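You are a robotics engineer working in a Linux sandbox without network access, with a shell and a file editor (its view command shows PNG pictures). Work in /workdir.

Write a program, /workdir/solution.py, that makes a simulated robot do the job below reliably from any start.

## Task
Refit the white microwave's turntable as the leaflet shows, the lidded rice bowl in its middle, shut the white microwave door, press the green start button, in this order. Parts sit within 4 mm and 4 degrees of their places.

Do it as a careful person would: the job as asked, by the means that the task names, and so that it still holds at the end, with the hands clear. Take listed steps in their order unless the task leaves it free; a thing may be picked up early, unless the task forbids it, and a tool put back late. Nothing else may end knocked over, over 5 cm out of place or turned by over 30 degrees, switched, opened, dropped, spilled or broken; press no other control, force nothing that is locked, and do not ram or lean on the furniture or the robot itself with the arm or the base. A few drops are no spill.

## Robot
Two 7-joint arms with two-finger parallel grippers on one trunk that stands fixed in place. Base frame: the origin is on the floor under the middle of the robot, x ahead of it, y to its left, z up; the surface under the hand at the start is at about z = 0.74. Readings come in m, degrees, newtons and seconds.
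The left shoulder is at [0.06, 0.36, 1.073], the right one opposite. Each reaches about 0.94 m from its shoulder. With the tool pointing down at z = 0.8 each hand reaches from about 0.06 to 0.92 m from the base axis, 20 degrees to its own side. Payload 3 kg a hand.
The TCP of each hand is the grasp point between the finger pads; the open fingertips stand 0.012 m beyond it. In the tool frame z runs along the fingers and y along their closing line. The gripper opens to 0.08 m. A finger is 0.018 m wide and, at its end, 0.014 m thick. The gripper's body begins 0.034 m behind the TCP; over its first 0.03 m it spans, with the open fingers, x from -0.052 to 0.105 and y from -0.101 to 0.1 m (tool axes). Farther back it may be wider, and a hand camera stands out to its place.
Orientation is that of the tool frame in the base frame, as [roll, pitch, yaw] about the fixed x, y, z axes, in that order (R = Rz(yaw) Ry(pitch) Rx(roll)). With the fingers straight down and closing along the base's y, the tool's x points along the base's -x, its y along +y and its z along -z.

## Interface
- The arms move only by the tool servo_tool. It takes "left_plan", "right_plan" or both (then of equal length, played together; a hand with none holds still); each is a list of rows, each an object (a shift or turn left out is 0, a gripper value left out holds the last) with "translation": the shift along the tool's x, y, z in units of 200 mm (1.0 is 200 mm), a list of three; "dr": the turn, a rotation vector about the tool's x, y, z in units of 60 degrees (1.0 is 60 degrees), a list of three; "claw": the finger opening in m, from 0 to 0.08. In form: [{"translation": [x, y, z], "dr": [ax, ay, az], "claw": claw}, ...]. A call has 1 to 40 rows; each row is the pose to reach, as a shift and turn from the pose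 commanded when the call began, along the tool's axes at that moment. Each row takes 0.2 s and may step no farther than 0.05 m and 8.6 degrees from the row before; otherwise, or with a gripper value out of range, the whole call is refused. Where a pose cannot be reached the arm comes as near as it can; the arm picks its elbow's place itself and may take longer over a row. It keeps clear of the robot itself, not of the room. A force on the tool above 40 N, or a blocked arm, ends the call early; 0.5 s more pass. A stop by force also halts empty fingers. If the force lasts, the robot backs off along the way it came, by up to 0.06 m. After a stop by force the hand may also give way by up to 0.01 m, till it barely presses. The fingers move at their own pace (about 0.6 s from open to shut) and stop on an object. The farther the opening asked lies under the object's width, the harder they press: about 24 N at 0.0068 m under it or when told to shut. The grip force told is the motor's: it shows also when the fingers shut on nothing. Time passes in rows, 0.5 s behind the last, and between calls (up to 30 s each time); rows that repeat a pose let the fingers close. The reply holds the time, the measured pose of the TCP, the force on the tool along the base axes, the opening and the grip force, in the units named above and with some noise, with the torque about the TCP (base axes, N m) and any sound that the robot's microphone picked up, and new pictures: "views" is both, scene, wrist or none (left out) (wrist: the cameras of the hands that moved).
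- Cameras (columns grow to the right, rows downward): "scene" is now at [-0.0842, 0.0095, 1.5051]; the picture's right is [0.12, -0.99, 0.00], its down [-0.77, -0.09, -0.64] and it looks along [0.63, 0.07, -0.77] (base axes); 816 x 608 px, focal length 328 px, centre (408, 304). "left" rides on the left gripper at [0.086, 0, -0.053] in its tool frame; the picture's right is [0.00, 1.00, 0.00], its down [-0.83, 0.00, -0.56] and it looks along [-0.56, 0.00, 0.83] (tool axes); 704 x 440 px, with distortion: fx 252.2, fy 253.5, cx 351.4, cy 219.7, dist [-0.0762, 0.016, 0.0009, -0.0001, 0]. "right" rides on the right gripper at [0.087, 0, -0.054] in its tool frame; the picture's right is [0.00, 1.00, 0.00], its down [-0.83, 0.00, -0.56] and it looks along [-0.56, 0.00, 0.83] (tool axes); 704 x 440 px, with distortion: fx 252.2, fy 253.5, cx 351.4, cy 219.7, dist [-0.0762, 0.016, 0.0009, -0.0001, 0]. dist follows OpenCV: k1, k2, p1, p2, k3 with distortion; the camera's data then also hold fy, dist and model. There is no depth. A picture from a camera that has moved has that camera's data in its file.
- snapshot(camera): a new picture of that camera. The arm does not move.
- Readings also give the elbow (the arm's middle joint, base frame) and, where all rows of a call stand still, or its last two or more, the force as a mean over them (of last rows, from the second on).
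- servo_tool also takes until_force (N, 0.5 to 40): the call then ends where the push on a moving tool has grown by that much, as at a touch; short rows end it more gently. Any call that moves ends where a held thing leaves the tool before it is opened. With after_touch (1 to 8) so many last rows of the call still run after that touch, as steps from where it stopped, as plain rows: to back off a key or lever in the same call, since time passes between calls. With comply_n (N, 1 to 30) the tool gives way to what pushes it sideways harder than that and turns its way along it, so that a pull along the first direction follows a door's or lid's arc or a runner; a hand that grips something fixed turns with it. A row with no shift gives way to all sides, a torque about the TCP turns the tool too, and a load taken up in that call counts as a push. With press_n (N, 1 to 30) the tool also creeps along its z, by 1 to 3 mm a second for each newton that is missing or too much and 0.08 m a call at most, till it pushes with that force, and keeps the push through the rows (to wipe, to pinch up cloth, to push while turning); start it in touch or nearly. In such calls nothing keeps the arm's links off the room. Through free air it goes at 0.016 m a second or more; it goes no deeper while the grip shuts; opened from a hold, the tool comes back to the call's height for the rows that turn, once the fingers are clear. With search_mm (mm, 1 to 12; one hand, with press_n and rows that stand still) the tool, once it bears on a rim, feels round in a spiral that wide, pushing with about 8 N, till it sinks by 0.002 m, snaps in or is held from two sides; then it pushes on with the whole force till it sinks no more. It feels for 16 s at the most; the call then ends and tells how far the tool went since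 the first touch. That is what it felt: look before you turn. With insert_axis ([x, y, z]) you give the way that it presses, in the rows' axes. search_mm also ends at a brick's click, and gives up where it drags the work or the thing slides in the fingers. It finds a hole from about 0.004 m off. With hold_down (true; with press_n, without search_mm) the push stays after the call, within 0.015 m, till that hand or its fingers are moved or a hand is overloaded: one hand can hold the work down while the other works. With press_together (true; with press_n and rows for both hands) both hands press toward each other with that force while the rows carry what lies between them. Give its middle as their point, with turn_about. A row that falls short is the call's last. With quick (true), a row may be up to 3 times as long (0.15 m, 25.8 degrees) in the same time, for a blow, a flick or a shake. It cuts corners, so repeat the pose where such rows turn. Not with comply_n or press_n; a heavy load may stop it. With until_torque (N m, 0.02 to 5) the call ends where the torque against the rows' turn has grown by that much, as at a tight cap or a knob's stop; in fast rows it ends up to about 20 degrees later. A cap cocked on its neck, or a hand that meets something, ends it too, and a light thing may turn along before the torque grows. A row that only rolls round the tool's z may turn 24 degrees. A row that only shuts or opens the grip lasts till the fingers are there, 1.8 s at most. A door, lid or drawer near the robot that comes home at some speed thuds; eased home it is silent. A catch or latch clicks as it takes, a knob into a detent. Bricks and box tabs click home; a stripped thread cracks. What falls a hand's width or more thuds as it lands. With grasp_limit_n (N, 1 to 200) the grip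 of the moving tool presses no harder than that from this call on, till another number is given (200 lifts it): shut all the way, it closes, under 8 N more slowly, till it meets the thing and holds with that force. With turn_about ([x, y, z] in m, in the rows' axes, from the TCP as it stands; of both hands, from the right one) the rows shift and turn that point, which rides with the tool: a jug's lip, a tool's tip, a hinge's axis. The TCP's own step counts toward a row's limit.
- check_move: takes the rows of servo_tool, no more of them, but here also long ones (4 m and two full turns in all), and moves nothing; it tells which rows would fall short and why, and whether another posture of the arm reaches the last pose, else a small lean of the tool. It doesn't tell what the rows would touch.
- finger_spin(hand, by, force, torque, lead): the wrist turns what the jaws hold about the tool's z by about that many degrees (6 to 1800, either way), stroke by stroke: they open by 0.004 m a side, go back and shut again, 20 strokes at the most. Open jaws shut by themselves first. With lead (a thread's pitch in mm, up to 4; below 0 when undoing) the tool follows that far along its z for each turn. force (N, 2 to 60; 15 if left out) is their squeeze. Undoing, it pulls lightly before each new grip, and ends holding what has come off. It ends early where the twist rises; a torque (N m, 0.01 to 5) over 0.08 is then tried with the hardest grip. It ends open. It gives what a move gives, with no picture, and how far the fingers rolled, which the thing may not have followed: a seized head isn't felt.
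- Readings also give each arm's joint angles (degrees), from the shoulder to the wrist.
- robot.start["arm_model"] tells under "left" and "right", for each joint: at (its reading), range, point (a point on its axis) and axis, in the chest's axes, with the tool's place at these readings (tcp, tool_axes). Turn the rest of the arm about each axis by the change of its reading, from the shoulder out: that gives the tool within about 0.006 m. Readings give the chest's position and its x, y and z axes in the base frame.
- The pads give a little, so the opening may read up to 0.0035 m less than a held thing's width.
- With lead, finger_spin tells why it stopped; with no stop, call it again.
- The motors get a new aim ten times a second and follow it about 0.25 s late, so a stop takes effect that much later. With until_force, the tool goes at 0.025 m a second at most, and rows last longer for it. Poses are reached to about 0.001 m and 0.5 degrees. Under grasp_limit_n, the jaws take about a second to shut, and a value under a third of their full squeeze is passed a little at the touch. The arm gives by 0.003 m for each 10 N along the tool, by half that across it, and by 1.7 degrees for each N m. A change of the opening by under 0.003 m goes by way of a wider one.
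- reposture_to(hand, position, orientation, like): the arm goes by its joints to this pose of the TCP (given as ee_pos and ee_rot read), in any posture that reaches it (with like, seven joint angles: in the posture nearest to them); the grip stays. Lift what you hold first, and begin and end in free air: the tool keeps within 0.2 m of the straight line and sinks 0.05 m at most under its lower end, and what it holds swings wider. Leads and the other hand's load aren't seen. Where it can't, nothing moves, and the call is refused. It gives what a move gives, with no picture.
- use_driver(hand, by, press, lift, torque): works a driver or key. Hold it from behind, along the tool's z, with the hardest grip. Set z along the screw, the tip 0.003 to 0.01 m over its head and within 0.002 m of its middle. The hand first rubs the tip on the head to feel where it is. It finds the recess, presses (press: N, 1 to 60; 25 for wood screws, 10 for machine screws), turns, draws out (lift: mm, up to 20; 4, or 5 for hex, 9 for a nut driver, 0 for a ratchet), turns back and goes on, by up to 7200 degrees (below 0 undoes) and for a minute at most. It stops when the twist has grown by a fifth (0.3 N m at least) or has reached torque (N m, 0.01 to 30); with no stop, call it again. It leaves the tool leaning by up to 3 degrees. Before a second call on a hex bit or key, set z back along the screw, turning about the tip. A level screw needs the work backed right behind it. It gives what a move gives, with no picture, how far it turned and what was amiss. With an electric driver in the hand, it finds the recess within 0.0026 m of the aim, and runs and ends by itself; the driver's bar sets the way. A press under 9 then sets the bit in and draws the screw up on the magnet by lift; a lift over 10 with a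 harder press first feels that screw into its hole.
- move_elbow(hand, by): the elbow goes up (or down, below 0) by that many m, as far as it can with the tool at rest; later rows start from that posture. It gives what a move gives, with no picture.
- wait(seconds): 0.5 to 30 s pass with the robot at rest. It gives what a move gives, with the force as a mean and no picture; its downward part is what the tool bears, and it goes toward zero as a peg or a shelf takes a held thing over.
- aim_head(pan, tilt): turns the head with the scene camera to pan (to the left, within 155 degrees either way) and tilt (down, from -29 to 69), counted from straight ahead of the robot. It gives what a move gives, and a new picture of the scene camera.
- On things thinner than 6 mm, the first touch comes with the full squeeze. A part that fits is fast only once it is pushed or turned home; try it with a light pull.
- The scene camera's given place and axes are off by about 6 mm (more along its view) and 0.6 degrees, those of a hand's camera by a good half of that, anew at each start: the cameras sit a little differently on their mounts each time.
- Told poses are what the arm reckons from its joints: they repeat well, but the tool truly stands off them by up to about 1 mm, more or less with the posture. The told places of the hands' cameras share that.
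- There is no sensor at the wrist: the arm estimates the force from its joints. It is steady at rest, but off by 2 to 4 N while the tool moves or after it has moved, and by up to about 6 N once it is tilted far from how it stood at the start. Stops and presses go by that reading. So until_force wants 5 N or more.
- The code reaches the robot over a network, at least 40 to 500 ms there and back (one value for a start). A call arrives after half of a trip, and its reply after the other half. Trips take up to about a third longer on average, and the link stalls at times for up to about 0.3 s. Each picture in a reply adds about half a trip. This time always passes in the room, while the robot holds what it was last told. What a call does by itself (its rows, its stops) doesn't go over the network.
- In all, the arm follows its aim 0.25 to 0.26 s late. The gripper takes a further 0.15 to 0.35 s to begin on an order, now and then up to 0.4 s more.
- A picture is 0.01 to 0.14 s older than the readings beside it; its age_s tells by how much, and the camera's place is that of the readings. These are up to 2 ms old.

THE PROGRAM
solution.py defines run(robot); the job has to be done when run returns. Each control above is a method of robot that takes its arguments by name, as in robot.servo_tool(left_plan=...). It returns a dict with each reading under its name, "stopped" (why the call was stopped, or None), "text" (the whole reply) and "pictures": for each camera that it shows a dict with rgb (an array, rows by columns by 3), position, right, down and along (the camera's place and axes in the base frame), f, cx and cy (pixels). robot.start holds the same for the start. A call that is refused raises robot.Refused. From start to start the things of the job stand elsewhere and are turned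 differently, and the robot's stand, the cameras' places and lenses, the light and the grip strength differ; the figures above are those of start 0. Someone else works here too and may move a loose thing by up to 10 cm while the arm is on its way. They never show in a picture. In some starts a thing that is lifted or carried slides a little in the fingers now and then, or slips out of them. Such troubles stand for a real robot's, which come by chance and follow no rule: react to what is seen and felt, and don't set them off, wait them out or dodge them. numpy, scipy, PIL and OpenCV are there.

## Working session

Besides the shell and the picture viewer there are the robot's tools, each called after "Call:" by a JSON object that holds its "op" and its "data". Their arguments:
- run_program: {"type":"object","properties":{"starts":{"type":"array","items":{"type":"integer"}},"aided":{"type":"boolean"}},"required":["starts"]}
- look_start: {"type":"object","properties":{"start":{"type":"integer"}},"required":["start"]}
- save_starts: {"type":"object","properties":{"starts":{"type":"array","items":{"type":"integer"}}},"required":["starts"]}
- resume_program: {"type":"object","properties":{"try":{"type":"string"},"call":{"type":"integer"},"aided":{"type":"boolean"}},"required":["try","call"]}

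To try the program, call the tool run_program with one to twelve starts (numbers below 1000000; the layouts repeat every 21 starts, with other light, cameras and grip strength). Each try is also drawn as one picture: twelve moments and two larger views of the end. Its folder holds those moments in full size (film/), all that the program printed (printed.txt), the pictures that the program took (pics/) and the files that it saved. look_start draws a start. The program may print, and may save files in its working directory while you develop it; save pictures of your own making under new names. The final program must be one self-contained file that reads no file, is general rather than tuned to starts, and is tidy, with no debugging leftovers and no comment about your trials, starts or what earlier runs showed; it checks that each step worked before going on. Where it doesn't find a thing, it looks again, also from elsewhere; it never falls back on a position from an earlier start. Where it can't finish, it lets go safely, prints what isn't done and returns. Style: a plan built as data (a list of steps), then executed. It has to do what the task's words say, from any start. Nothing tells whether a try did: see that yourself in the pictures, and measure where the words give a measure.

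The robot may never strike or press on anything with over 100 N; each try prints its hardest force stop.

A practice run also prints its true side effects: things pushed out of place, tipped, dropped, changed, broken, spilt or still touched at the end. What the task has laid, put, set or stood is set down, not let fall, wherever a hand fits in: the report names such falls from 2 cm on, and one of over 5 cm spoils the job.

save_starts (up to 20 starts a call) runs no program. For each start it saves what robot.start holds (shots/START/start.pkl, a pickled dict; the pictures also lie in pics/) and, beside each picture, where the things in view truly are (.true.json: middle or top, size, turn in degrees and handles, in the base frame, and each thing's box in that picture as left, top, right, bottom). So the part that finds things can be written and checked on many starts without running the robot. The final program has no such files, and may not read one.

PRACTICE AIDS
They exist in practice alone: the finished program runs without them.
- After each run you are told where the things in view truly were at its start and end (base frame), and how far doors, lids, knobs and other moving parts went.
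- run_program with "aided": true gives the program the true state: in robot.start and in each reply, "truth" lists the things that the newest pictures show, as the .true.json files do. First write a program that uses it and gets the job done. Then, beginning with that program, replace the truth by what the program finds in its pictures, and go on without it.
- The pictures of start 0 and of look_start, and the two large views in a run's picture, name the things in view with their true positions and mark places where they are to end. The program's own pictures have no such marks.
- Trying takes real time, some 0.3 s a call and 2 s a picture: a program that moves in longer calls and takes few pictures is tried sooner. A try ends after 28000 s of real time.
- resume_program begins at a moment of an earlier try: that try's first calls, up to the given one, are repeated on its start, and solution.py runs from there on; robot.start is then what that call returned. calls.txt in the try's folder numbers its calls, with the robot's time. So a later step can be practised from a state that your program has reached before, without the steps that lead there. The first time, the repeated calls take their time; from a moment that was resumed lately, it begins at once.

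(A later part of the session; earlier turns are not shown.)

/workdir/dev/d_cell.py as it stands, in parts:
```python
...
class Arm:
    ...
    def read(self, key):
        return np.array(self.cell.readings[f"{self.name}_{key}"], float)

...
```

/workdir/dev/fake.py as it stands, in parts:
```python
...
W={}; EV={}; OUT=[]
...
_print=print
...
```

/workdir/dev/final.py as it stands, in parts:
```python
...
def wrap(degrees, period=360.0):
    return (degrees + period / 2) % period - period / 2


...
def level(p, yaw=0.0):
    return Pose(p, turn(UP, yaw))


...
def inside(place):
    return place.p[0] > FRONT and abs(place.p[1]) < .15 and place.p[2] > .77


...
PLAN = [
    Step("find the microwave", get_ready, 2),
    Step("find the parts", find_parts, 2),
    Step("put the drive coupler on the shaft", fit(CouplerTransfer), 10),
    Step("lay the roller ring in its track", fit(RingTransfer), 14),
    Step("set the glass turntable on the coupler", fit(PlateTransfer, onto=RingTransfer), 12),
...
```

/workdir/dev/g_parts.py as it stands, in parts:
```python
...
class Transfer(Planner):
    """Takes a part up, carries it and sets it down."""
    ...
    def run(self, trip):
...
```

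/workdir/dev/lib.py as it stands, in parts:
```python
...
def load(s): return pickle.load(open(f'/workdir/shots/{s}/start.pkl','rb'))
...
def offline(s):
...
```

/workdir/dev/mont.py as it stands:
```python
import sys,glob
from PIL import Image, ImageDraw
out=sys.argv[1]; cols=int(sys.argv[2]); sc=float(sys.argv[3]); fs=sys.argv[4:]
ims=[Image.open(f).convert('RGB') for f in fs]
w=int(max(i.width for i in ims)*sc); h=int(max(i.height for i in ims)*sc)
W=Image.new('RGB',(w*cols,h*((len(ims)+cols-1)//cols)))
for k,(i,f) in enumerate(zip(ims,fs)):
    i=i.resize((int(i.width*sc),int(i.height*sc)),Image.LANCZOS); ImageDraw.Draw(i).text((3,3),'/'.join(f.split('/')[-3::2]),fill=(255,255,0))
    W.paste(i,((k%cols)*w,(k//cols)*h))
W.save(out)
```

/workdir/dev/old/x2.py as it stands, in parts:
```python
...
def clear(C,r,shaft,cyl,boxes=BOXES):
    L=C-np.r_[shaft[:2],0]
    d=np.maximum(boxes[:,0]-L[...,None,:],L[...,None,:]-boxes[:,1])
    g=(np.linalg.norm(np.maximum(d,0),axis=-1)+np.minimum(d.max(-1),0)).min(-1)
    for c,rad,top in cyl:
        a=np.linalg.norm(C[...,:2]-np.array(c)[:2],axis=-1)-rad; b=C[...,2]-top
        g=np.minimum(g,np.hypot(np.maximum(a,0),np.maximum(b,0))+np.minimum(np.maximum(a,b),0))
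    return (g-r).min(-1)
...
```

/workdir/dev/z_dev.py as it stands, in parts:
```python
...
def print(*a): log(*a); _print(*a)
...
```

```bash
cd /workdir/dev; cat fake.py | cut -c1-220
```

```text
"""kinematic dry runs with random disturbances: fake.py first last"""
exec(open('/workdir/dev/lib.py').read())
import time,traceback
log=lambda *a:0; err=lambda *a:0; TRUTH={}
W={}; EV={}; OUT=[]
class Refused(Exception): pass
def setq(a,q):
    P=a.cell.base.inverse()*a.chain.pose(q); r=a.cell.readings
    r[a.name+'_joint angles']=q; r[a.name+'_ee_pos']=P.p; r[a.name+'_ee_rot']=Rotation.from_matrix(P.R).as_euler('xyz',degrees=True)
def servo(a,poses,claws=None,**o):
    Q=a.posture[None]; ob=a.cell.obstacles(PARTS); g=9
    if 'until_force' in o and sys._getframe(2).f_code.co_name=='shut_door':
        poses=[Pose((PANEL-.012,*a.pose.p[1:]),a.pose.R)]; stop='met'
    else: stop=None
    for P in poses:
        for _ in range(4): Q=np.clip(a.chain.approach(Q,P,1)[0],a.chain.low,a.chain.high)
        g=min(g,ob.gap(a.chain.links(Q))[0])
    if g<-.003: OUT.append('links %.0fmm in %s'%(g*1e3,sys._getframe(2).f_code.co_name))
    setq(a,Q[0]); a.cell.sounds.append('click snap')
    if claws is not None and not (a.load and np.max(claws)==0): a.cell.readings[a.name+'_opening']=float(np.ravel(claws)[-1])
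    return stop
def call(c,control,**k):
    a=getattr(c,k['hand']); setq(a,np.array(k['like']))
    if a.load: HI[a.load.name[-4:]]=max(HI.get(a.load.name[-4:],0),round(float(a.pose.p[2]),2))
    return {'stopped':None}
HI={}
Arm.servo=servo; Cell.call=call; Arm.look=lambda a:None
def note(cell,view,part,regions,clarity=1): cell.places[part]=W[part]; return True
def refine(view,part,g,*a,**k): return g[0],.8
def spot(view,part,m,r): return W[part],.8
def spot_shaft(v): return np.zeros(3)
def calibrate_camera(a): OUT.clear()
def search(v,o,P,*a,**k): return (Pose(shaft(S)) if P.p[0]>.5 else P),.9
def free(p,P):
    ob=Obstacles(np.concatenate([FURNITURE,OPEN_DOOR]),np.empty((0,4)),np.concatenate([placed(q.balls,W[q]) for q in PARTS if q is not p]))
    ok=all(np.linalg.norm((P.p-W[q].p)[:2])>p.radius+q.radius for q in PARTS if q is not p)
    return ok and ob.gap_along(p.balls+(0,0,.015,.005),[P])>0 and -.385+p.radius*.7<P.p[0]<-.15-p.radius and -.33<P.p[1]<(.16 if p is RING else .13)
def shove(p,lo,hi):
    for _ in range(50):
        P=W[p]+heading(rng.uniform(0,360))*rng.uniform(lo,hi)
        if free(p,P): W[p]=P; OUT.append('(%s to %s)'%(p.name[-4:],P.p[:2].round(3))); return
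def contrast(*a): return np.array([float(UPT[0])])
UPT=[0]
_deliver=CouplerFlip.deliver
def deliver(t,g): _deliver(t,g); UPT[0]=0; OUT.append('(flipped %s)'%t.arm.name)
CouplerFlip.deliver=deliver
_roomiest=roomiest
def roomiest(c,ways):
    a,w=_roomiest(c,ways)
    if sys._getframe(1).f_code.co_name=='dislodge':
        d=w[2].p-w[1].p; W[RING]=W[RING]+d*(1-.02/np.linalg.norm(d)); OUT.append('(raked %s %s)'%(a.name,W[RING].p[:2].round(3)))
    return a,w
def confirm(t,view,place):
    if EV.pop(('move',t.part),0): shove(t.part,.03,.1)
    if np.linalg.norm(W[t.part].p-place.p)>.012: raise Trouble('.')
    return place
_pick,_put=Transfer.pick_up,Transfer.put_down
def pick(t,h): t.cell.readings[t.arm.name+'_opening']=t.grip.width; _pick(t,h)
def put(t):
    _put(t); P=t.cell.places[t.part]
    if inside(P):
        P=level(t.cell.seat_of(t.part),P.yaw+(rng.normal()*4 if t.part is not PLATE else 10))
        if EV.pop(('off',t.part),0): P=P+{RING:heading(rng.uniform(0,360))*.005,PLATE:np.array([-.005,0,.006]),BOWL:heading(rng.uniform(0,360))*.006,LID:np.array([-.003,0,.004]),COUPLER:heading(rng.uniform(0,360))*.01}[t
        elif t.part is PLATE: P=P+(.004,0,0)
    else: P=level((*P.p[:2],t.part.rest),P.yaw)
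    W[t.part]=level(P.p,wrap(P.yaw,120) if t.part.marks else 0)
    if t.part is LID and rng.random()<.5: W[PLATE]=W[PLATE]+(.005,0,0)
Transfer.confirm,Transfer.pick_up,Transfer.put_down=confirm,pick,put
_nudge=nudge_plate
def nudge_plate(c,s): _nudge(c,s); W[PLATE]=level(UP*PLATE.seat,W[PLATE].yaw)
_print=print
def print(*a):
    s=' '.join(a)
    if s[-1]!='.':
        OUT.append(s)
        c=sys._getframe(1).f_locals.get('cell'); e=sys.exc_info()[2]
        if e: OUT.append('@'+'>'.join(f.name for f in traceback.extract_tb(e)[2:]))
def once(n):
    global S,rng
    S=n%21; rng=np.random.default_rng(n); OUT.clear(); EV.clear(); W.clear(); t0=time.time()
    W.update({p:level(P.p,wrap(P.yaw,120) if p.marks else 0) for p,P in offline(S).places.items()})
    EV['move',[COUPLER,COUPLER,RING,BOWL,LID][rng.integers(5)]]=1
    for p,pr in ((RING,.6),(PLATE,.2),(BOWL,.3),(LID,.3),(COUPLER,.1)): EV['off',p]=rng.random()<pr
    UPT[0]=n%3==0; HI.clear()
    if n%4==1: shove(RING,.06,.1)
    class R: start=load(S); Refused=Refused
    try: run(R)
    except Exception: OUT.append('CRASH '+traceback.format_exc()[-400:])
    _print(n,'L%d %.0fs'%(S,time.time()-t0),' | '.join(OUT),HI,flush=True)
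if __name__=='__main__':
    for n in (range(int(sys.argv[1]),int(sys.argv[2])) if len(sys.argv)>2 else map(int,sys.argv[1].split(','))): once(n)
```

Call:
{"op": "run_program", "data": {"starts": [223,2100,2102,2104,2106,2108,2110,2112,2114,2115,2118,2120], "aided": false}}

```text
start 223: the program ran to its end; ended at 686 s after 295 calls; force stops 0; side effects: none; picture: runs/062_start223/film.png
truly, at the start (base frame, m): roller ring middle [0.524, 0.106, 0.747], turned -105.0 degrees; small glass turntable middle [0.613, -0.41, 0.784], turned -96.0 degrees; bowl of lemon rice middle [0.442, -0.074, 0.767], turned -90.0 degrees; splatter lid middle [0.528, -0.227, 0.758], turned -96.0 degrees; drive coupler middle [0.552, -0.029, 0.746], turned -111.0 degrees; white microwave door middle [0.402, 0.215, 0.89], turned to 90.0 degrees (shut 0.0, open 90.0); green start button middle [0.566, -0.185, 0.812], slid to -0.0 (shut 0.0, open 0.003); turntable leaflet middle [0.717, 0.005, 1.153], turned -90.0 degrees; white microwave time dial middle [0.559, -0.163, 0.89], turned to 0.0 degrees (shut 0.0, open 300.0); red stop button middle [0.566, -0.141, 0.812], slid to -0.0 (shut 0.0, open 0.003); drying stand middle [0.613, -0.41, 0.76], turned -96.0 degrees
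truly, at the end (base frame, m): roller ring middle [0.737, 0.06, 0.789], turned -100.0 degrees; small glass turntable middle [0.731, 0.06, 0.8], turned 1.0 degrees; bowl of lemon rice middle [0.731, 0.059, 0.828], turned 38.0 degrees; splatter lid middle [0.731, 0.059, 0.867], turned -40.0 degrees; drive coupler middle [0.73, 0.063, 0.789], turned 22.0 degrees; white microwave door middle [0.583, 0.059, 0.89], turned to -0.0 degrees (shut 0.0, open 90.0); green start button middle [0.566, -0.185, 0.812], slid to -0.0 (shut 0.0, open 0.003); red stop button middle [0.566, -0.141, 0.812], slid to -0.0 (shut 0.0, open 0.003); white microwave time dial middle [0.559, -0.163, 0.89], turned to 0.0 degrees (shut 0.0, open 300.0); drying stand middle [0.612, -0.41, 0.76], turned -97.0 degrees; turntable leaflet middle [0.717, 0.005, 1.153], turned -90.0 degrees
truly, parts that move: white microwave door turns from 0 (shut) to 90 (open) degrees: 90 at the start, -0 to 90 on the way, -0 at the end; green start button slides from 0 (shut) to 3 (open) mm: -0 at the start, -0 to 2.5 on the way, -0 at the end; white microwave time dial turns from 0 (shut) to 300 (open) degrees: 0 at the start, 0 to 0 on the way, 0 at the end; red stop button slides from 0 (shut) to 3 (open) mm: -0 at the start, -0 to -0 on the way, -0 at the end; turntable drive shaft turns from 0 (shut) to 90 (open) degrees: 0 at the start, -0.1 to 0 on the way, -0.1 at the end
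Done.

start 2100: the program ran to its end; ended at 568 s after 252 calls; force stops 0; side effects: none; picture: runs/062_start2100/film.png
truly, at the start (base frame, m): roller ring middle [0.498, 0.214, 0.747], turned -86.0 degrees; small glass turntable middle [0.643, -0.276, 0.784], turned -85.0 degrees; bowl of lemon rice middle [0.442, 0.026, 0.767], turned -90.0 degrees; splatter lid middle [0.525, -0.112, 0.758], turned -85.0 degrees; drive coupler middle [0.513, 0.175, 0.746], turned -93.0 degrees; white microwave door middle [0.402, 0.315, 0.89], turned to 90.0 degrees (shut 0.0, open 90.0); green start button middle [0.566, -0.085, 0.812], slid to -0.0 (shut 0.0, open 0.003); white microwave time dial middle [0.559, -0.063, 0.89], turned to 0.0 degrees (shut 0.0, open 300.0); red stop button middle [0.566, -0.041, 0.812], slid to -0.0 (shut 0.0, open 0.003); turntable leaflet middle [0.717, 0.105, 1.153], turned -90.0 degrees; drying stand middle [0.643, -0.276, 0.76], turned -85.0 degrees; turntable drive shaft middle [0.731, 0.16, 0.787], turned to 0.0 degrees (shut 0.0, open 90.0)
truly, at the end (base frame, m): roller ring middle [0.739, 0.16, 0.789], turned -90.0 degrees; drive coupler middle [0.729, 0.163, 0.789], turned 27.0 degrees; white microwave door middle [0.583, 0.159, 0.89], turned to -0.0 degrees (shut 0.0, open 90.0); green start button middle [0.566, -0.085, 0.812], slid to -0.0 (shut 0.0, open 0.003); red stop button middle [0.566, -0.041, 0.812], slid to -0.0 (shut 0.0, open 0.003); white microwave time dial middle [0.559, -0.063, 0.89], turned to 0.0 degrees (shut 0.0, open 300.0); drying stand middle [0.643, -0.276, 0.76], turned -85.0 degrees; turntable leaflet middle [0.717, 0.105, 1.153], turned -90.0 degrees
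truly, parts that move: white microwave door turns from 0 (shut) to 90 (open) degrees: 90 at the start, -0 to 90 on the way, -0 at the end; green start button slides from 0 (shut) to 3 (open) mm: -0 at the start, -0 to 2.5 on the way, -0 at the end; white microwave time dial turns from 0 (shut) to 300 (open) degrees: 0 at the start, 0 to 0 on the way, 0 at the end; red stop button slides from 0 (shut) to 3 (open) mm: -0 at the start, -0 to -0 on the way, -0 at the end; turntable drive shaft turns from 0 (shut) to 90 (open) degrees: 0 at the start, -0.1 to 0 on the way, -0.1 at the end
Done.

start 2102: the program ran to its end; ended at 591 s after 281 calls; force stops 0; side effects: none; picture: runs/062_start2102/film.png
truly, at the start (base frame, m): roller ring middle [0.539, 0.183, 0.747], turned -85.0 degrees; small glass turntable middle [0.673, -0.325, 0.784], turned -84.0 degrees; bowl of lemon rice middle [0.492, -0.024, 0.767], turned -90.0 degrees; splatter lid middle [0.553, -0.163, 0.758], turned -84.0 degrees; drive coupler middle [0.559, 0.186, 0.746], turned -98.0 degrees; white microwave door middle [0.452, 0.265, 0.89], turned to 90.0 degrees (shut 0.0, open 90.0); green start button middle [0.616, -0.135, 0.812], slid to -0.0 (shut 0.0, open 0.003); white microwave time dial middle [0.609, -0.113, 0.89], turned to 0.0 degrees (shut 0.0, open 300.0); turntable leaflet middle [0.792, 0.049, 1.153], turned -91.0 degrees; red stop button middle [0.616, -0.091, 0.812], slid to -0.0 (shut 0.0, open 0.003); drying stand middle [0.673, -0.325, 0.76], turned -84.0 degrees
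truly, at the end (base frame, m): drive coupler middle [0.779, 0.113, 0.789], turned 37.0 degrees; white microwave door middle [0.633, 0.109, 0.89], turned to -0.0 degrees (shut 0.0, open 90.0); green start button middle [0.616, -0.135, 0.812], slid to -0.0 (shut 0.0, open 0.003); red stop button middle [0.616, -0.091, 0.812], slid to -0.0 (shut 0.0, open 0.003); white microwave time dial middle [0.609, -0.113, 0.89], turned to 0.0 degrees (shut 0.0, open 300.0); drying stand middle [0.671, -0.325, 0.76], turned -85.0 degrees; turntable drive shaft middle [0.781, 0.11, 0.787], turned to 106.5 degrees (shut 0.0, open 90.0); turntable leaflet middle [0.792, 0.049, 1.153], turned -91.0 degrees
truly, parts that move: white microwave door turns from 0 (shut) to 90 (open) degrees: 90 at the start, 0 to 90 on the way, -0 at the end; green start button slides from 0 (shut) to 3 (open) mm: -0 at the start, -0 to 2.5 on the way, -0 at the end; white microwave time dial turns from 0 (shut) to 300 (open) degrees: 0 at the start, 0 to 0 on the way, 0 at the end; red stop button slides from 0 (shut) to 3 (open) mm: -0 at the start, -0 to -0 on the way, -0 at the end; turntable drive shaft turns from 0 (shut) to 90 (open) degrees: 0 at the start, -0.1 to 106.5 on the way, 106.5 at the end
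Done.

start 2104: the program ran to its end; ended at 542 s after 258 calls; force stops 0; side effects: none; picture: runs/062_start2104/film.png
truly, at the start (base frame, m): roller ring middle [0.552, 0.161, 0.747], turned -84.0 degrees; small glass turntable middle [0.658, -0.345, 0.784], turned -93.0 degrees; bowl of lemon rice middle [0.492, -0.024, 0.767], turned -90.0 degrees; splatter lid middle [0.564, -0.165, 0.758], turned -93.0 degrees; drive coupler middle [0.602, 0.0, 0.746], turned -73.0 degrees; white microwave door middle [0.452, 0.265, 0.89], turned to 90.0 degrees (shut 0.0, open 90.0); green start button middle [0.616, -0.135, 0.812], slid to -0.0 (shut 0.0, open 0.003); white microwave time dial middle [0.609, -0.113, 0.89], turned to 0.0 degrees (shut 0.0, open 300.0); turntable leaflet middle [0.769, 0.049, 1.153], turned -92.0 degrees; red stop button middle [0.616, -0.091, 0.812], slid to -0.0 (shut 0.0, open 0.003); drying stand middle [0.658, -0.345, 0.76], turned -93.0 degrees
truly, at the end (base frame, m): drive coupler middle [0.78, 0.113, 0.789], turned 24.0 degrees; white microwave door middle [0.633, 0.11, 0.89], turned to -0.0 degrees (shut 0.0, open 90.0); green start button middle [0.616, -0.135, 0.812], slid to -0.0 (shut 0.0, open 0.003); red stop button middle [0.616, -0.091, 0.812], slid to -0.0 (shut 0.0, open 0.003); white microwave time dial middle [0.609, -0.113, 0.89], turned to 0.0 degrees (shut 0.0, open 300.0); drying stand middle [0.656, -0.344, 0.76], turned -94.0 degrees; turntable drive shaft middle [0.781, 0.11, 0.787], turned to 93.6 degrees (shut 0.0, open 90.0); turntable leaflet middle [0.769, 0.049, 1.153], turned -92.0 degrees
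truly, parts that move: white microwave door turns from 0 (shut) to 90 (open) degrees: 90 at the start, -0 to 90 on the way, -0 at the end; green start button slides from 0 (shut) to 3 (open) mm: -0 at the start, -0 to 2.4 on the way, -0 at the end; white microwave time dial turns from 0 (shut) to 300 (open) degrees: 0 at the start, 0 to 0 on the way, 0 at the end; red stop button slides from 0 (shut) to 3 (open) mm: -0 at the start, -0 to -0 on the way, -0 at the end; turntable drive shaft turns from 0 (shut) to 90 (open) degrees: 0 at the start, -0.6 to 93.6 on the way, 93.6 at the end
Done.

start 2106: the program ran to its end; ended at 569 s after 262 calls; force stops 0; side effects: none; picture: runs/062_start2106/film.png
truly, at the start (base frame, m): roller ring middle [0.546, 0.067, 0.747], turned -85.0 degrees; small glass turntable middle [0.672, -0.423, 0.784], turned -82.0 degrees; bowl of lemon rice middle [0.492, -0.124, 0.767], turned -90.0 degrees; splatter lid middle [0.545, -0.266, 0.758], turned -82.0 degrees; drive coupler middle [0.625, 0.003, 0.746], turned -118.0 degrees; white microwave door middle [0.452, 0.165, 0.89], turned to 90.0 degrees (shut 0.0, open 90.0); green start button middle [0.616, -0.235, 0.812], slid to -0.0 (shut 0.0, open 0.003); white microwave time dial middle [0.609, -0.213, 0.89], turned to 0.0 degrees (shut 0.0, open 300.0); red stop button middle [0.616, -0.191, 0.812], slid to -0.0 (shut 0.0, open 0.003); turntable leaflet middle [0.791, -0.06, 1.153], turned -91.0 degrees; drying stand middle [0.672, -0.423, 0.76], turned -82.0 degrees
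truly, at the end (base frame, m): drive coupler middle [0.779, 0.013, 0.789], turned 34.0 degrees; white microwave door middle [0.633, 0.009, 0.89], turned to -0.0 degrees (shut 0.0, open 90.0); green start button middle [0.616, -0.235, 0.812], slid to -0.0 (shut 0.0, open 0.003); red stop button middle [0.616, -0.191, 0.812], slid to -0.0 (shut 0.0, open 0.003); white microwave time dial middle [0.609, -0.213, 0.89], turned to 0.0 degrees (shut 0.0, open 300.0); drying stand middle [0.671, -0.422, 0.76], turned -82.0 degrees; turntable drive shaft middle [0.781, 0.01, 0.787], turned to 104.7 degrees (shut 0.0, open 90.0); turntable leaflet middle [0.791, -0.06, 1.153], turned -91.0 degrees
truly, parts that move: white microwave door turns from 0 (shut) to 90 (open) degrees: 90 at the start, 0 to 90 on the way, -0 at the end; green start button slides from 0 (shut) to 3 (open) mm: -0 at the start, -0 to 2.6 on the way, -0 at the end; white microwave time dial turns from 0 (shut) to 300 (open) degrees: 0 at the start, 0 to 0 on the way, 0 at the end; red stop button slides from 0 (shut) to 3 (open) mm: -0 at the start, -0 to -0 on the way, -0 at the end; turntable drive shaft turns from 0 (shut) to 90 (open) degrees: 0 at the start, -2.9 to 104.7 on the way, 104.7 at the end
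Done.

start 2108: the program ran to its end; ended at 842 s after 386 calls; force stops 0; side effects: none; picture: runs/062_start2108/film.png
truly, at the start (base frame, m): roller ring middle [0.523, 0.13, 0.747], turned -67.0 degrees; small glass turntable middle [0.6, -0.401, 0.784], turned -94.0 degrees; bowl of lemon rice middle [0.431, -0.073, 0.767], turned -94.0 degrees; splatter lid middle [0.508, -0.221, 0.758], turned -94.0 degrees; drive coupler middle [0.57, -0.086, 0.746], turned -143.0 degrees; white microwave door middle [0.402, 0.215, 0.89], turned to 90.0 degrees (shut 0.0, open 90.0); green start button middle [0.566, -0.185, 0.812], slid to -0.0 (shut 0.0, open 0.003); white microwave time dial middle [0.559, -0.163, 0.89], turned to 0.0 degrees (shut 0.0, open 300.0); turntable leaflet middle [0.742, -0.008, 1.153], turned -90.0 degrees; drying stand middle [0.6, -0.401, 0.76], turned -94.0 degrees; turntable drive shaft middle [0.731, 0.06, 0.787], turned to 0.0 degrees (shut 0.0, open 90.0); red stop button middle [0.566, -0.141, 0.812], slid to -0.0 (shut 0.0, open 0.003)
truly, at the end (base frame, m): roller ring middle [0.735, 0.061, 0.789], turned -79.0 degrees; small glass turntable middle [0.731, 0.06, 0.8], turned 14.0 degrees; bowl of lemon rice middle [0.731, 0.058, 0.828], turned 0.0 degrees; white microwave door middle [0.583, 0.059, 0.89], turned to -0.0 degrees (shut 0.0, open 90.0); green start button middle [0.566, -0.185, 0.812], slid to -0.0 (shut 0.0, open 0.003); red stop button middle [0.566, -0.141, 0.812], slid to -0.0 (shut 0.0, open 0.003); white microwave time dial middle [0.559, -0.163, 0.89], turned to 0.0 degrees (shut 0.0, open 300.0); drying stand middle [0.598, -0.4, 0.76], turned -95.0 degrees; turntable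 leaflet middle [0.742, -0.008, 1.153], turned -90.0 degrees
truly, parts that move: white microwave door turns from 0 (shut) to 90 (open) degrees: 90 at the start, -0 to 90 on the way, -0 at the end; green start button slides from 0 (shut) to 3 (open) mm: -0 at the start, -0 to 2.6 on the way, -0 at the end; white microwave time dial turns from 0 (shut) to 300 (open) degrees: 0 at the start, 0 to 0 on the way, 0 at the end; turntable drive shaft turns from 0 (shut) to 90 (open) degrees: 0 at the start, -0.1 to 0 on the way, -0.1 at the end; red stop button slides from 0 (shut) to 3 (open) mm: -0 at the start, -0 to -0 on the way, -0 at the end
put the drive coupler on the shaft: the left arm did not get through: stopped in row 1 (left hand): the held thing left the tool; the commanded pose is now the measured one
stand the rice bowl in its middle: the rice bowl has sagged in the fingers
stand the rice bowl in its middle: the rice bowl has slipped
stand the rice bowl in its middle: the rice bowl has slipped
Done.

start 2110: the program ran to its end; ended at 717 s after 293 calls; force stops 0; side effects: none; picture: runs/062_start2110/film.png
truly, at the start (base frame, m): roller ring middle [0.491, 0.225, 0.747], turned -102.0 degrees; small glass turntable middle [0.579, -0.311, 0.784], turned -100.0 degrees; bowl of lemon rice middle [0.442, 0.026, 0.767], turned -90.0 degrees; splatter lid middle [0.508, -0.122, 0.758], turned -100.0 degrees; drive coupler middle [0.519, 0.241, 0.746], turned -78.0 degrees; white microwave door middle [0.402, 0.315, 0.89], turned to 90.0 degrees (shut 0.0, open 90.0); green start button middle [0.566, -0.085, 0.812], slid to -0.0 (shut 0.0, open 0.003); white microwave time dial middle [0.559, -0.063, 0.89], turned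 to 0.0 degrees (shut 0.0, open 300.0); turntable leaflet middle [0.725, 0.104, 1.153], turned -90.0 degrees; red stop button middle [0.566, -0.041, 0.812], slid to -0.0 (shut 0.0, open 0.003); drying stand middle [0.579, -0.311, 0.76], turned -100.0 degrees
truly, at the end (base frame, m): roller ring middle [0.737, 0.16, 0.789], turned -91.0 degrees; drive coupler middle [0.73, 0.163, 0.789], turned 20.0 degrees; white microwave door middle [0.583, 0.16, 0.89], turned to -0.0 degrees (shut 0.0, open 90.0); green start button middle [0.566, -0.085, 0.812], slid to -0.0 (shut 0.0, open 0.003); red stop button middle [0.566, -0.041, 0.812], slid to -0.0 (shut 0.0, open 0.003); white microwave time dial middle [0.559, -0.063, 0.89], turned to 0.0 degrees (shut 0.0, open 300.0); drying stand middle [0.576, -0.31, 0.76], turned -101.0 degrees; turntable leaflet middle [0.725, 0.104, 1.153], turned -90.0 degrees
truly, parts that move: white microwave door turns from 0 (shut) to 90 (open) degrees: 90 at the start, 0 to 90 on the way, -0 at the end; green start button slides from 0 (shut) to 3 (open) mm: -0 at the start, -0 to 2.5 on the way, -0 at the end; white microwave time dial turns from 0 (shut) to 300 (open) degrees: 0 at the start, 0 to 0 on the way, 0 at the end; red stop button slides from 0 (shut) to 3 (open) mm: -0 at the start, -0 to -0 on the way, -0 at the end; turntable drive shaft turns from 0 (shut) to 90 (open) degrees: 0 at the start, 0 to 0 on the way, -0 at the end
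stand the rice bowl in its middle: the rice bowl has slipped
Done.

start 2112: the program ran to its end; ended at 594 s after 282 calls; force stops 0; side effects: none; picture: runs/062_start2112/film.png
truly, at the start (base frame, m): roller ring middle [0.453, 0.176, 0.747], turned -94.0 degrees; small glass turntable middle [0.542, -0.359, 0.784], turned -93.0 degrees; bowl of lemon rice middle [0.401, -0.029, 0.767], turned -85.0 degrees; splatter lid middle [0.449, -0.179, 0.758], turned -93.0 degrees; drive coupler middle [0.509, 0.066, 0.746], turned -100.0 degrees; white microwave door middle [0.352, 0.265, 0.89], turned to 90.0 degrees (shut 0.0, open 90.0); green start button middle [0.516, -0.135, 0.812], slid to -0.0 (shut 0.0, open 0.003); white microwave time dial middle [0.509, -0.113, 0.89], turned to 0.0 degrees (shut 0.0, open 300.0); turntable leaflet middle [0.667, 0.055, 1.153], turned -90.0 degrees; red stop button middle [0.516, -0.091, 0.812], slid to -0.0 (shut 0.0, open 0.003); drying stand middle [0.542, -0.359, 0.76], turned -93.0 degrees; turntable drive shaft middle [0.681, 0.11, 0.787], turned to 0.0 degrees (shut 0.0, open 90.0)
truly, at the end (base frame, m): roller ring middle [0.686, 0.111, 0.789], turned -80.0 degrees; white microwave door middle [0.533, 0.109, 0.89], turned to -0.0 degrees (shut 0.0, open 90.0); green start button middle [0.516, -0.135, 0.812], slid to -0.0 (shut 0.0, open 0.003); red stop button middle [0.516, -0.091, 0.812], slid to -0.0 (shut 0.0, open 0.003); white microwave time dial middle [0.509, -0.113, 0.89], turned to 0.0 degrees (shut 0.0, open 300.0); drying stand middle [0.541, -0.359, 0.76], turned -94.0 degrees; turntable leaflet middle [0.667, 0.055, 1.153], turned -90.0 degrees
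truly, parts that move: white microwave door turns from 0 (shut) to 90 (open) degrees: 90 at the start, -0 to 90 on the way, -0 at the end; green start button slides from 0 (shut) to 3 (open) mm: -0 at the start, -0 to 2.5 on the way, -0 at the end; white microwave time dial turns from 0 (shut) to 300 (open) degrees: 0 at the start, 0 to 0 on the way, 0 at the end; red stop button slides from 0 (shut) to 3 (open) mm: -0 at the start, -0 to -0 on the way, -0 at the end; turntable drive shaft turns from 0 (shut) to 90 (open) degrees: 0 at the start, -0.3 to 0 on the way, -0.3 at the end
Done.

start 2114: the program ran to its end; ended at 689 s after 197 calls; force stops 0; side effects: vo coupler on the floor; picture: runs/062_start2114/film.png
truly, at the start (base frame, m): roller ring middle [0.575, 0.019, 0.747], turned -89.0 degrees; small glass turntable middle [0.665, -0.492, 0.784], turned -88.0 degrees; bowl of lemon rice middle [0.492, -0.174, 0.767], turned -90.0 degrees; splatter lid middle [0.558, -0.321, 0.758], turned -88.0 degrees; drive coupler middle [0.418, -0.067, 0.746], turned 89.0 degrees; white microwave door middle [0.452, 0.115, 0.89], turned to 90.0 degrees (shut 0.0, open 90.0); green start button middle [0.616, -0.285, 0.812], slid to -0.0 (shut 0.0, open 0.003); turntable leaflet middle [0.805, -0.1, 1.153], turned -88.0 degrees; white microwave time dial middle [0.609, -0.263, 0.89], turned to 0.0 degrees (shut 0.0, open 300.0); red stop button middle [0.616, -0.241, 0.812], slid to -0.0 (shut 0.0, open 0.003); drying stand middle [0.665, -0.492, 0.76], turned -88.0 degrees
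truly, at the end (base frame, m): roller ring middle [0.575, 0.019, 0.747], turned -89.0 degrees; small glass turntable middle [0.665, -0.492, 0.784], turned -88.0 degrees; bowl of lemon rice middle [0.492, -0.174, 0.767], turned -90.0 degrees; splatter lid middle [0.558, -0.321, 0.758], turned -88.0 degrees; drive coupler middle [0.341, 0.048, 0.006], turned 52.0 degrees; white microwave door middle [0.452, 0.115, 0.89], turned to 90.0 degrees (shut 0.0, open 90.0); green start button middle [0.616, -0.285, 0.812], slid to -0.0 (shut 0.0, open 0.003)
truly, parts that move: white microwave door turns from 0 (shut) to 90 (open) degrees: 90 at the start, 90 to 90 on the way, 90 at the end; green start button slides from 0 (shut) to 3 (open) mm: -0 at the start, -0 to -0 on the way, -0 at the end; white microwave time dial turns from 0 (shut) to 300 (open) degrees: 0 at the start, 0 to 0 on the way, 0 at the end; red stop button slides from 0 (shut) to 3 (open) mm: -0 at the start, -0 to -0 on the way, -0 at the end; turntable drive shaft turns from 0 (shut) to 90 (open) degrees: 0 at the start, 0 to 0 on the way, 0 at the end
put the drive coupler on the shaft: the left arm did not get through: stopped in row 1 (left hand): the held thing left the tool; the commanded pose is now the measured one
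put the drive coupler on the shaft: the drive coupler was not found
put the drive coupler on the shaft: the drive coupler was not found
put the drive coupler on the shaft: the drive coupler was not found
put the drive coupler on the shaft: the drive coupler was not found
put the drive coupler on the shaft: there was no free way to fetch the drive coupler
put the drive coupler on the shaft: there was no free way to fetch the drive coupler
put the drive coupler on the shaft: the drive coupler was not found
put the drive coupler on the shaft: there was no free way to fetch the drive coupler
Not done: put the drive coupler on the shaft; lay the roller ring in its track; set the glass turntable on the coupler; centre the turntable and its ring; stand the rice bowl in its middle; put the lid on the bowl; see that the turntable is still centred; shut the door; press the green start button

start 2115: the program ran to its end; ended at 664 s after 279 calls; force stops 0; side effects: none; picture: runs/062_start2115/film.png
truly, at the start (base frame, m): roller ring middle [0.434, 0.135, 0.747], turned -90.0 degrees; small glass turntable middle [0.645, -0.331, 0.784], turned -76.0 degrees; bowl of lemon rice middle [0.407, -0.028, 0.767], turned -94.0 degrees; splatter lid middle [0.502, -0.188, 0.758], turned -76.0 degrees; drive coupler middle [0.456, 0.109, 0.746], turned -64.0 degrees; white microwave door middle [0.352, 0.265, 0.89], turned to 90.0 degrees (shut 0.0, open 90.0); green start button middle [0.516, -0.135, 0.812], slid to -0.0 (shut 0.0, open 0.003); white microwave time dial middle [0.509, -0.113, 0.89], turned to 0.0 degrees (shut 0.0, open 300.0); turntable leaflet middle [0.672, 0.049, 1.153], turned -89.0 degrees; red stop button middle [0.516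, -0.091, 0.812], slid to -0.0 (shut 0.0, open 0.003); drying stand middle [0.645, -0.331, 0.76], turned -76.0 degrees
truly, at the end (base frame, m): roller ring middle [0.686, 0.109, 0.789], turned -101.0 degrees; drive coupler middle [0.685, 0.11, 0.789], turned -90.0 degrees; white microwave door middle [0.533, 0.109, 0.89], turned to -0.0 degrees (shut 0.0, open 90.0); green start button middle [0.516, -0.135, 0.812], slid to -0.0 (shut 0.0, open 0.003); red stop button middle [0.516, -0.091, 0.812], slid to -0.0 (shut 0.0, open 0.003); white microwave time dial middle [0.509, -0.113, 0.89], turned to 0.0 degrees (shut 0.0, open 300.0); drying stand middle [0.643, -0.331, 0.76], turned -76.0 degrees; turntable leaflet middle [0.672, 0.049, 1.153], turned -89.0 degrees
truly, parts that move: white microwave door turns from 0 (shut) to 90 (open) degrees: 90 at the start, 0 to 90 on the way, -0 at the end; green start button slides from 0 (shut) to 3 (open) mm: -0 at the start, -0 to 2.4 on the way, -0 at the end; white microwave time dial turns from 0 (shut) to 300 (open) degrees: 0 at the start, 0 to 0 on the way, 0 at the end; red stop button slides from 0 (shut) to 3 (open) mm: -0 at the start, -0 to -0 on the way, -0 at the end; turntable drive shaft turns from 0 (shut) to 90 (open) degrees: 0 at the start, -0.2 to 0 on the way, -0.2 at the end
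put the lid on the bowl: the lid has sagged in the fingers
Done.

start 2118: the program ran to its end; ended at 689 s after 295 calls; force stops 0; side effects: none; picture: runs/062_start2118/film.png
truly, at the start (base frame, m): roller ring middle [0.553, 0.176, 0.747], turned -83.0 degrees; small glass turntable middle [0.718, -0.326, 0.784], turned -83.0 degrees; bowl of lemon rice middle [0.492, -0.024, 0.767], turned -90.0 degrees; splatter lid middle [0.594, -0.167, 0.758], turned -83.0 degrees; drive coupler middle [0.638, 0.011, 0.746], turned -73.0 degrees; white microwave door middle [0.452, 0.265, 0.89], turned to 90.0 degrees (shut 0.0, open 90.0); green start button middle [0.616, -0.135, 0.812], slid to -0.0 (shut 0.0, open 0.003); white microwave time dial middle [0.609, -0.113, 0.89], turned to 0.0 degrees (shut 0.0, open 300.0); turntable leaflet middle [0.767, 0.055, 1.153], turned -90.0 degrees; red stop button middle [0.616, -0.091, 0.812], slid to -0.0 (shut 0.0, open 0.003); drying stand middle [0.718, -0.326, 0.76], turned -83.0 degrees
truly, at the end (base frame, m): drive coupler middle [0.779, 0.113, 0.789], turned 40.0 degrees; white microwave door middle [0.633, 0.11, 0.89], turned to -0.0 degrees (shut 0.0, open 90.0); green start button middle [0.616, -0.135, 0.812], slid to -0.0 (shut 0.0, open 0.003); red stop button middle [0.616, -0.091, 0.812], slid to -0.0 (shut 0.0, open 0.003); white microwave time dial middle [0.609, -0.113, 0.89], turned to 0.0 degrees (shut 0.0, open 300.0); drying stand middle [0.716, -0.325, 0.76], turned -84.0 degrees; turntable drive shaft middle [0.781, 0.11, 0.787], turned to 110.5 degrees (shut 0.0, open 90.0); turntable leaflet middle [0.767, 0.055, 1.153], turned -90.0 degrees
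truly, parts that move: white microwave door turns from 0 (shut) to 90 (open) degrees: 90 at the start, 0 to 90 on the way, -0 at the end; green start button slides from 0 (shut) to 3 (open) mm: -0 at the start, -0 to 2.5 on the way, -0 at the end; white microwave time dial turns from 0 (shut) to 300 (open) degrees: 0 at the start, 0 to 0 on the way, 0 at the end; red stop button slides from 0 (shut) to 3 (open) mm: -0 at the start, -0 to -0 on the way, -0 at the end; turntable drive shaft turns from 0 (shut) to 90 (open) degrees: 0 at the start, -0.2 to 110.5 on the way, 110.5 at the end
Done.

start 2120: the program ran to its end; ended at 698 s after 309 calls; force stops 0; side effects: none; picture: runs/062_start2120/film.png
truly, at the start (base frame, m): roller ring middle [0.474, 0.176, 0.747], turned 135.0 degrees; small glass turntable middle [0.577, -0.351, 0.784], turned -90.0 degrees; bowl of lemon rice middle [0.37, -0.033, 0.767], turned -92.0 degrees; splatter lid middle [0.473, -0.177, 0.758], turned -90.0 degrees; drive coupler middle [0.506, -0.049, 0.746], turned -94.0 degrees; white microwave door middle [0.352, 0.265, 0.89], turned to 90.0 degrees (shut 0.0, open 90.0); green start button middle [0.516, -0.135, 0.812], slid to -0.0 (shut 0.0, open 0.003); white microwave time dial middle [0.509, -0.113, 0.89], turned to 0.0 degrees (shut 0.0, open 300.0); turntable leaflet middle [0.673, 0.045, 1.153], turned -92.0 degrees; red stop button middle [0.516, -0.091, 0.812], slid to -0.0 (shut 0.0, open 0.003); drying stand middle [0.577, -0.351, 0.76], turned -90.0 degrees
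truly, at the end (base frame, m): roller ring middle [0.681, 0.105, 0.789], turned 150.0 degrees; drive coupler middle [0.679, 0.113, 0.789], turned 30.0 degrees; white microwave door middle [0.533, 0.109, 0.89], turned to -0.0 degrees (shut 0.0, open 90.0); green start button middle [0.516, -0.135, 0.812], slid to -0.0 (shut 0.0, open 0.003); red stop button middle [0.516, -0.091, 0.812], slid to -0.0 (shut 0.0, open 0.003); white microwave time dial middle [0.509, -0.113, 0.89], turned to 0.0 degrees (shut 0.0, open 300.0); drying stand middle [0.575, -0.35, 0.76], turned -91.0 degrees; turntable leaflet middle [0.673, 0.045, 1.153], turned -92.0 degrees
truly, parts that move: white microwave door turns from 0 (shut) to 90 (open) degrees: 90 at the start, -0 to 90 on the way, -0 at the end; green start button slides from 0 (shut) to 3 (open) mm: -0 at the start, -0 to 2.6 on the way, -0 at the end; white microwave time dial turns from 0 (shut) to 300 (open) degrees: 0 at the start, 0 to 0 on the way, 0 at the end; red stop button slides from 0 (shut) to 3 (open) mm: -0 at the start, -0 to -0 on the way, -0 at the end; turntable drive shaft turns from 0 (shut) to 90 (open) degrees: 0 at the start, 0 to 0.1 on the way, 0 at the end
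stand the rice bowl in its middle: the rice bowl has slipped
Done.
```

```bash
cd /workdir; mkdir -p dev/old/v062; cp dev/[a-h]_*.py dev/final.py dev/old/v062/; cd runs; sed -n 14,52p 062_start2114/calls.txt | tr '\n' ';' | cut -c1-1500; echo; for f in $(ls 062_start2114/pics/*.json | head -22 | tail -16); do echo $f $(cut -c1-45 $f); done; python3 ../dev/mont.py /tmp/a.png 4 .55 $(ls 062_start2114/pics/*.png | head -22 | tail -12)
```

```text
14 28.3 s reposture_to;15 31.2 s reposture_to;16 32.4 s servo_tool;17 32.5 s snapshot;18 34.4 s servo_tool;19 37.4 s reposture_to;20 40.4 s reposture_to;21 43.4 s reposture_to;22 44.3 s servo_tool;23 44.4 s snapshot;24 52.4 s servo_tool;25 52.5 s snapshot;26 63.8 s servo_tool;27 63.9 s snapshot;28 71.4 s servo_tool;29 71.5 s snapshot;30 95.5 s servo_tool;31 97.6 s reposture_to;32 99.5 s reposture_to;33 101.6 s reposture_to;34 103.7 s reposture_to;35 105.8 s reposture_to;36 106.9 s servo_tool;37 107.0 s snapshot;38 110.2 s servo_tool;39 112.4 s servo_tool;40 112.5 s snapshot;41 116.3 s servo_tool;42 118.7 s servo_tool;43 120.8 s servo_tool;44 120.9 s snapshot;45 125.6 s servo_tool;46 126.6 s servo_tool;47 126.6 s snapshot;48 130.1 s servo_tool;49 133.0 s servo_tool;50 134.8 s servo_tool;51 137.0 s servo_tool;52 139.8 s servo_tool;

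062_start2114/pics/014_right.json {"position": [0.484, -0.2135, 1.097], "right"
062_start2114/pics/022_right.json {"position": [0.633, -0.0414, 0.9616], "right
062_start2114/pics/030_right.json {"position": [0.4837, -0.2065, 1.0973], "righ
062_start2114/pics/033_right.json {"position": [0.4753, -0.0875, 1.0297], "righ
062_start2114/pics/036_right.json {"position": [0.4849, -0.2069, 1.0974], "righ
062_start2114/pics/039_right.json {"position": [0.476, -0.0872, 1.0294], "right
062_start2114/pics/050_right.json {"position": [0.4292, -0.0639, 0.9003], "righ
062_start2114/pics/053_right.json {"position": [0.4424, -0.0727, 0.8696], "righ
062_start2114/pics/058_right.json {"position": [0.4474, -0.0766, 0.9182], "righ
062_start2114/pics/062_right.json {"position": [0.462, 0.0249, 0.9175], "right"
062_start2114/pics/071_right.json {"position": [0.483, -0.2079, 1.0962], "right
062_start2114/pics/087_left.json {"position": [0.4226, -0.003, 0.8997], "right
062_start2114/pics/090_left.json {"position": [0.4416, -0.0018, 0.8694], "righ
062_start2114/pics/095_left.json {"position": [0.4484, 0.0026, 0.9207], "right
062_start2114/pics/109_right.json {"position": [0.4843, -0.207, 1.0976], "right
062_start2114/pics/112_right.json {"position": [0.4757, -0.0871, 1.029], "right
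```

View /tmp/a.png

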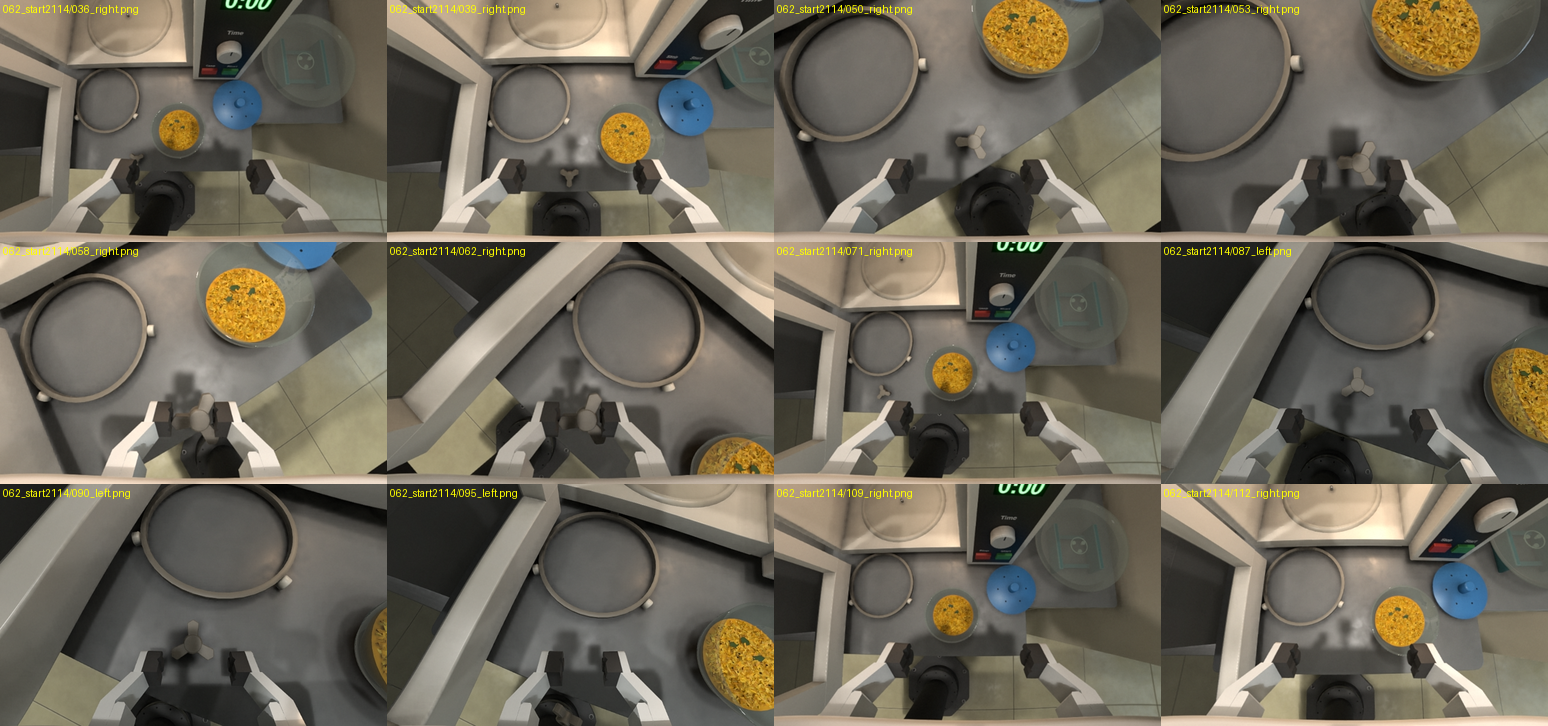

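```bash
cd /workdir/dev; cat > t64.py <<'EOF'
import sys
argv=sys.argv; __name__='x'
exec(open('fake.py').read())
_run=Transfer.run
def trun(t,trip):
    if trip.arm: OUT.append('%s %s %s+%s%s c%.0f'%(t.part.name[-4:],trip.arm.name[0],(t.place.p[:2]*100).round().astype(int),(trip.drag[:2]*100).round().astype(int),'' if inside(trip.goal) else '>%s'%(trip.goal.p[:2]*100).round().astype(int),trip.cost))
    _run(t,trip)
Transfer.run=trun
del PLAN[int(argv[2]):]
for n in map(int,argv[1].split(',')):
    S=n%21; rng=np.random.default_rng(n); OUT.clear(); EV.clear(); W.clear(); t0=time.time()
    W.update({p:level(P.p,wrap(P.yaw,120) if p.marks else 0) for p,P in offline(S).places.items()})
    class R: start=load(S); Refused=Refused
    run(R); _print(n,'%.0fs'%(time.time()-t0),' | '.join(o for o in OUT if 'links' not in o),flush=True)
EOF
export OMP_NUM_THREADS=1 OPENBLAS_NUM_THREADS=1; (timeout 300 python3 t64.py 0,1,2,3,4,5,6,7,8,9 3 > /tmp/o1 2>&1 &  timeout 300 python3 t64.py 14,10,11,12,13,15,16,17,18,19,20 3 > /tmp/o2 2>&1; wait); cat /tmp/o1 /tmp/o2 | cut -c1-200
```

```text
0 13s pler r [-22   2]+[0 0]>[-34  -4] c10 | pler r [-34  -4]+[0 0] c5
1 36s bowl r [-29 -13]+[0 0]>[-34 -16] c4 | pler r [-20  -4]+[0 0]>[-26   4] c8 | pler r [-26   4]+[0 0] c4
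2 19s pler r [-23   8]+[0 0]>[-34 -24] c10 | pler r [-34 -24]+[0 0] c6
3 15s bowl r [-29 -13]+[0 0]>[-34 -24] c5 | pler r [-17  -8]+[0 0] c4
4 19s bowl r [-29 -13]+[0 0]>[-34 -28] c6 | pler l [-18 -11]+[-2  0] c6
5 5s pler l [-34 -27]+[0 0] c3
6 18s pler r [-16  -1]+[0 0]>[-26   8] c14 | pler l [-26   8]+[0 0] c7
7 27s (raked right [-0.274  0.023]) | put the drive coupler on the shaft: there was no free way to fetch the drive coupler | @bring_home>trun>run | pler r [-14  -4]+[-2  0]>[-34 -20] c10 | pler l [-34
8 35s bowl r [-30 -13]+[0 0]>[-34 -28] c7 | pler r [-16 -14]+[-2  0]>[-22 -12] c9 | pler l [-22 -12]+[0 0] c5
9 16s pler r [-24   7]+[0 0]>[-34 -24] c9 | pler r [-34 -24]+[0 0] c5
14 17s pler r [-36  -3]+[0 0]>[-34   4] c9 | pler l [-34   4]+[0 0] c4
10 12s pler r [-22   8]+[0 0]>[-34 -20] c9 | pler r [-34 -20]+[0 0] c3
11 23s bowl r [-29 -13]+[0 0]>[-34 -24] c6 | pler l [-19  -9]+[0 0] c7
12 16s pler r [-18  -4]+[0 0]>[-34  -4] c9 | pler r [-34  -4]+[0 0] c4
13 41s bowl r [-29 -13]+[0 0]>[-34 -24] c4 | pler r [-18  -9]+[0 0]>[-18 -12] c5 | pler r [-18 -12]+[0 0] c4
15 35s pler r [-23   0]+[0 0]>[-34  -8] c14 | pler l [-34  -8]+[0 0] c9
16 16s pler r [-22   8]+[0 0]>[-34 -20] c7 | pler l [-34 -20]+[0 0] c3
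17 20s pler r [-29   3]+[0 0]>[-34 -20] c7 | pler l [-34 -20]+[0 0] c3
18 36s bowl r [-29 -13]+[0 0]>[-34 -20] c3 | pler r [-15 -10]+[-2  0]>[-18  -8] c11 | pler l [-18  -8]+[0 0] c7
19 40s bowl r [-29 -13]+[0 0]>[-34 -20] c11 | pler r [-19 -10]+[0 0]>[-18  -8] c7 | pler r [-18  -8]+[0 0] c5
```

```bash
cd /workdir/runs; python3 - <<'EOF'
import glob,os,numpy as np,subprocess
from PIL import Image
sel=[]
for s in (2108,2110,2120):
    fs=sorted(glob.glob('062_start%d/pics/*.png'%s),key=lambda f:int(os.path.basename(f).split('_')[0]))
    for f in fs:
        if int(os.path.basename(f).split('_')[0])<170: continue
        a=np.asarray(Image.open(f).convert('RGB'),float)[230:400,200:500]
        y=(((a[...,0]+a[...,1])/2-a[...,2])/(a.max(2)+15)>.5).mean()
        if y>.04: sel.append(f)
print(len(sel)); subprocess.run(['python3','../dev/mont.py','/tmp/b.png','6','.36']+sel[:36])
EOF
```

```text
38
```

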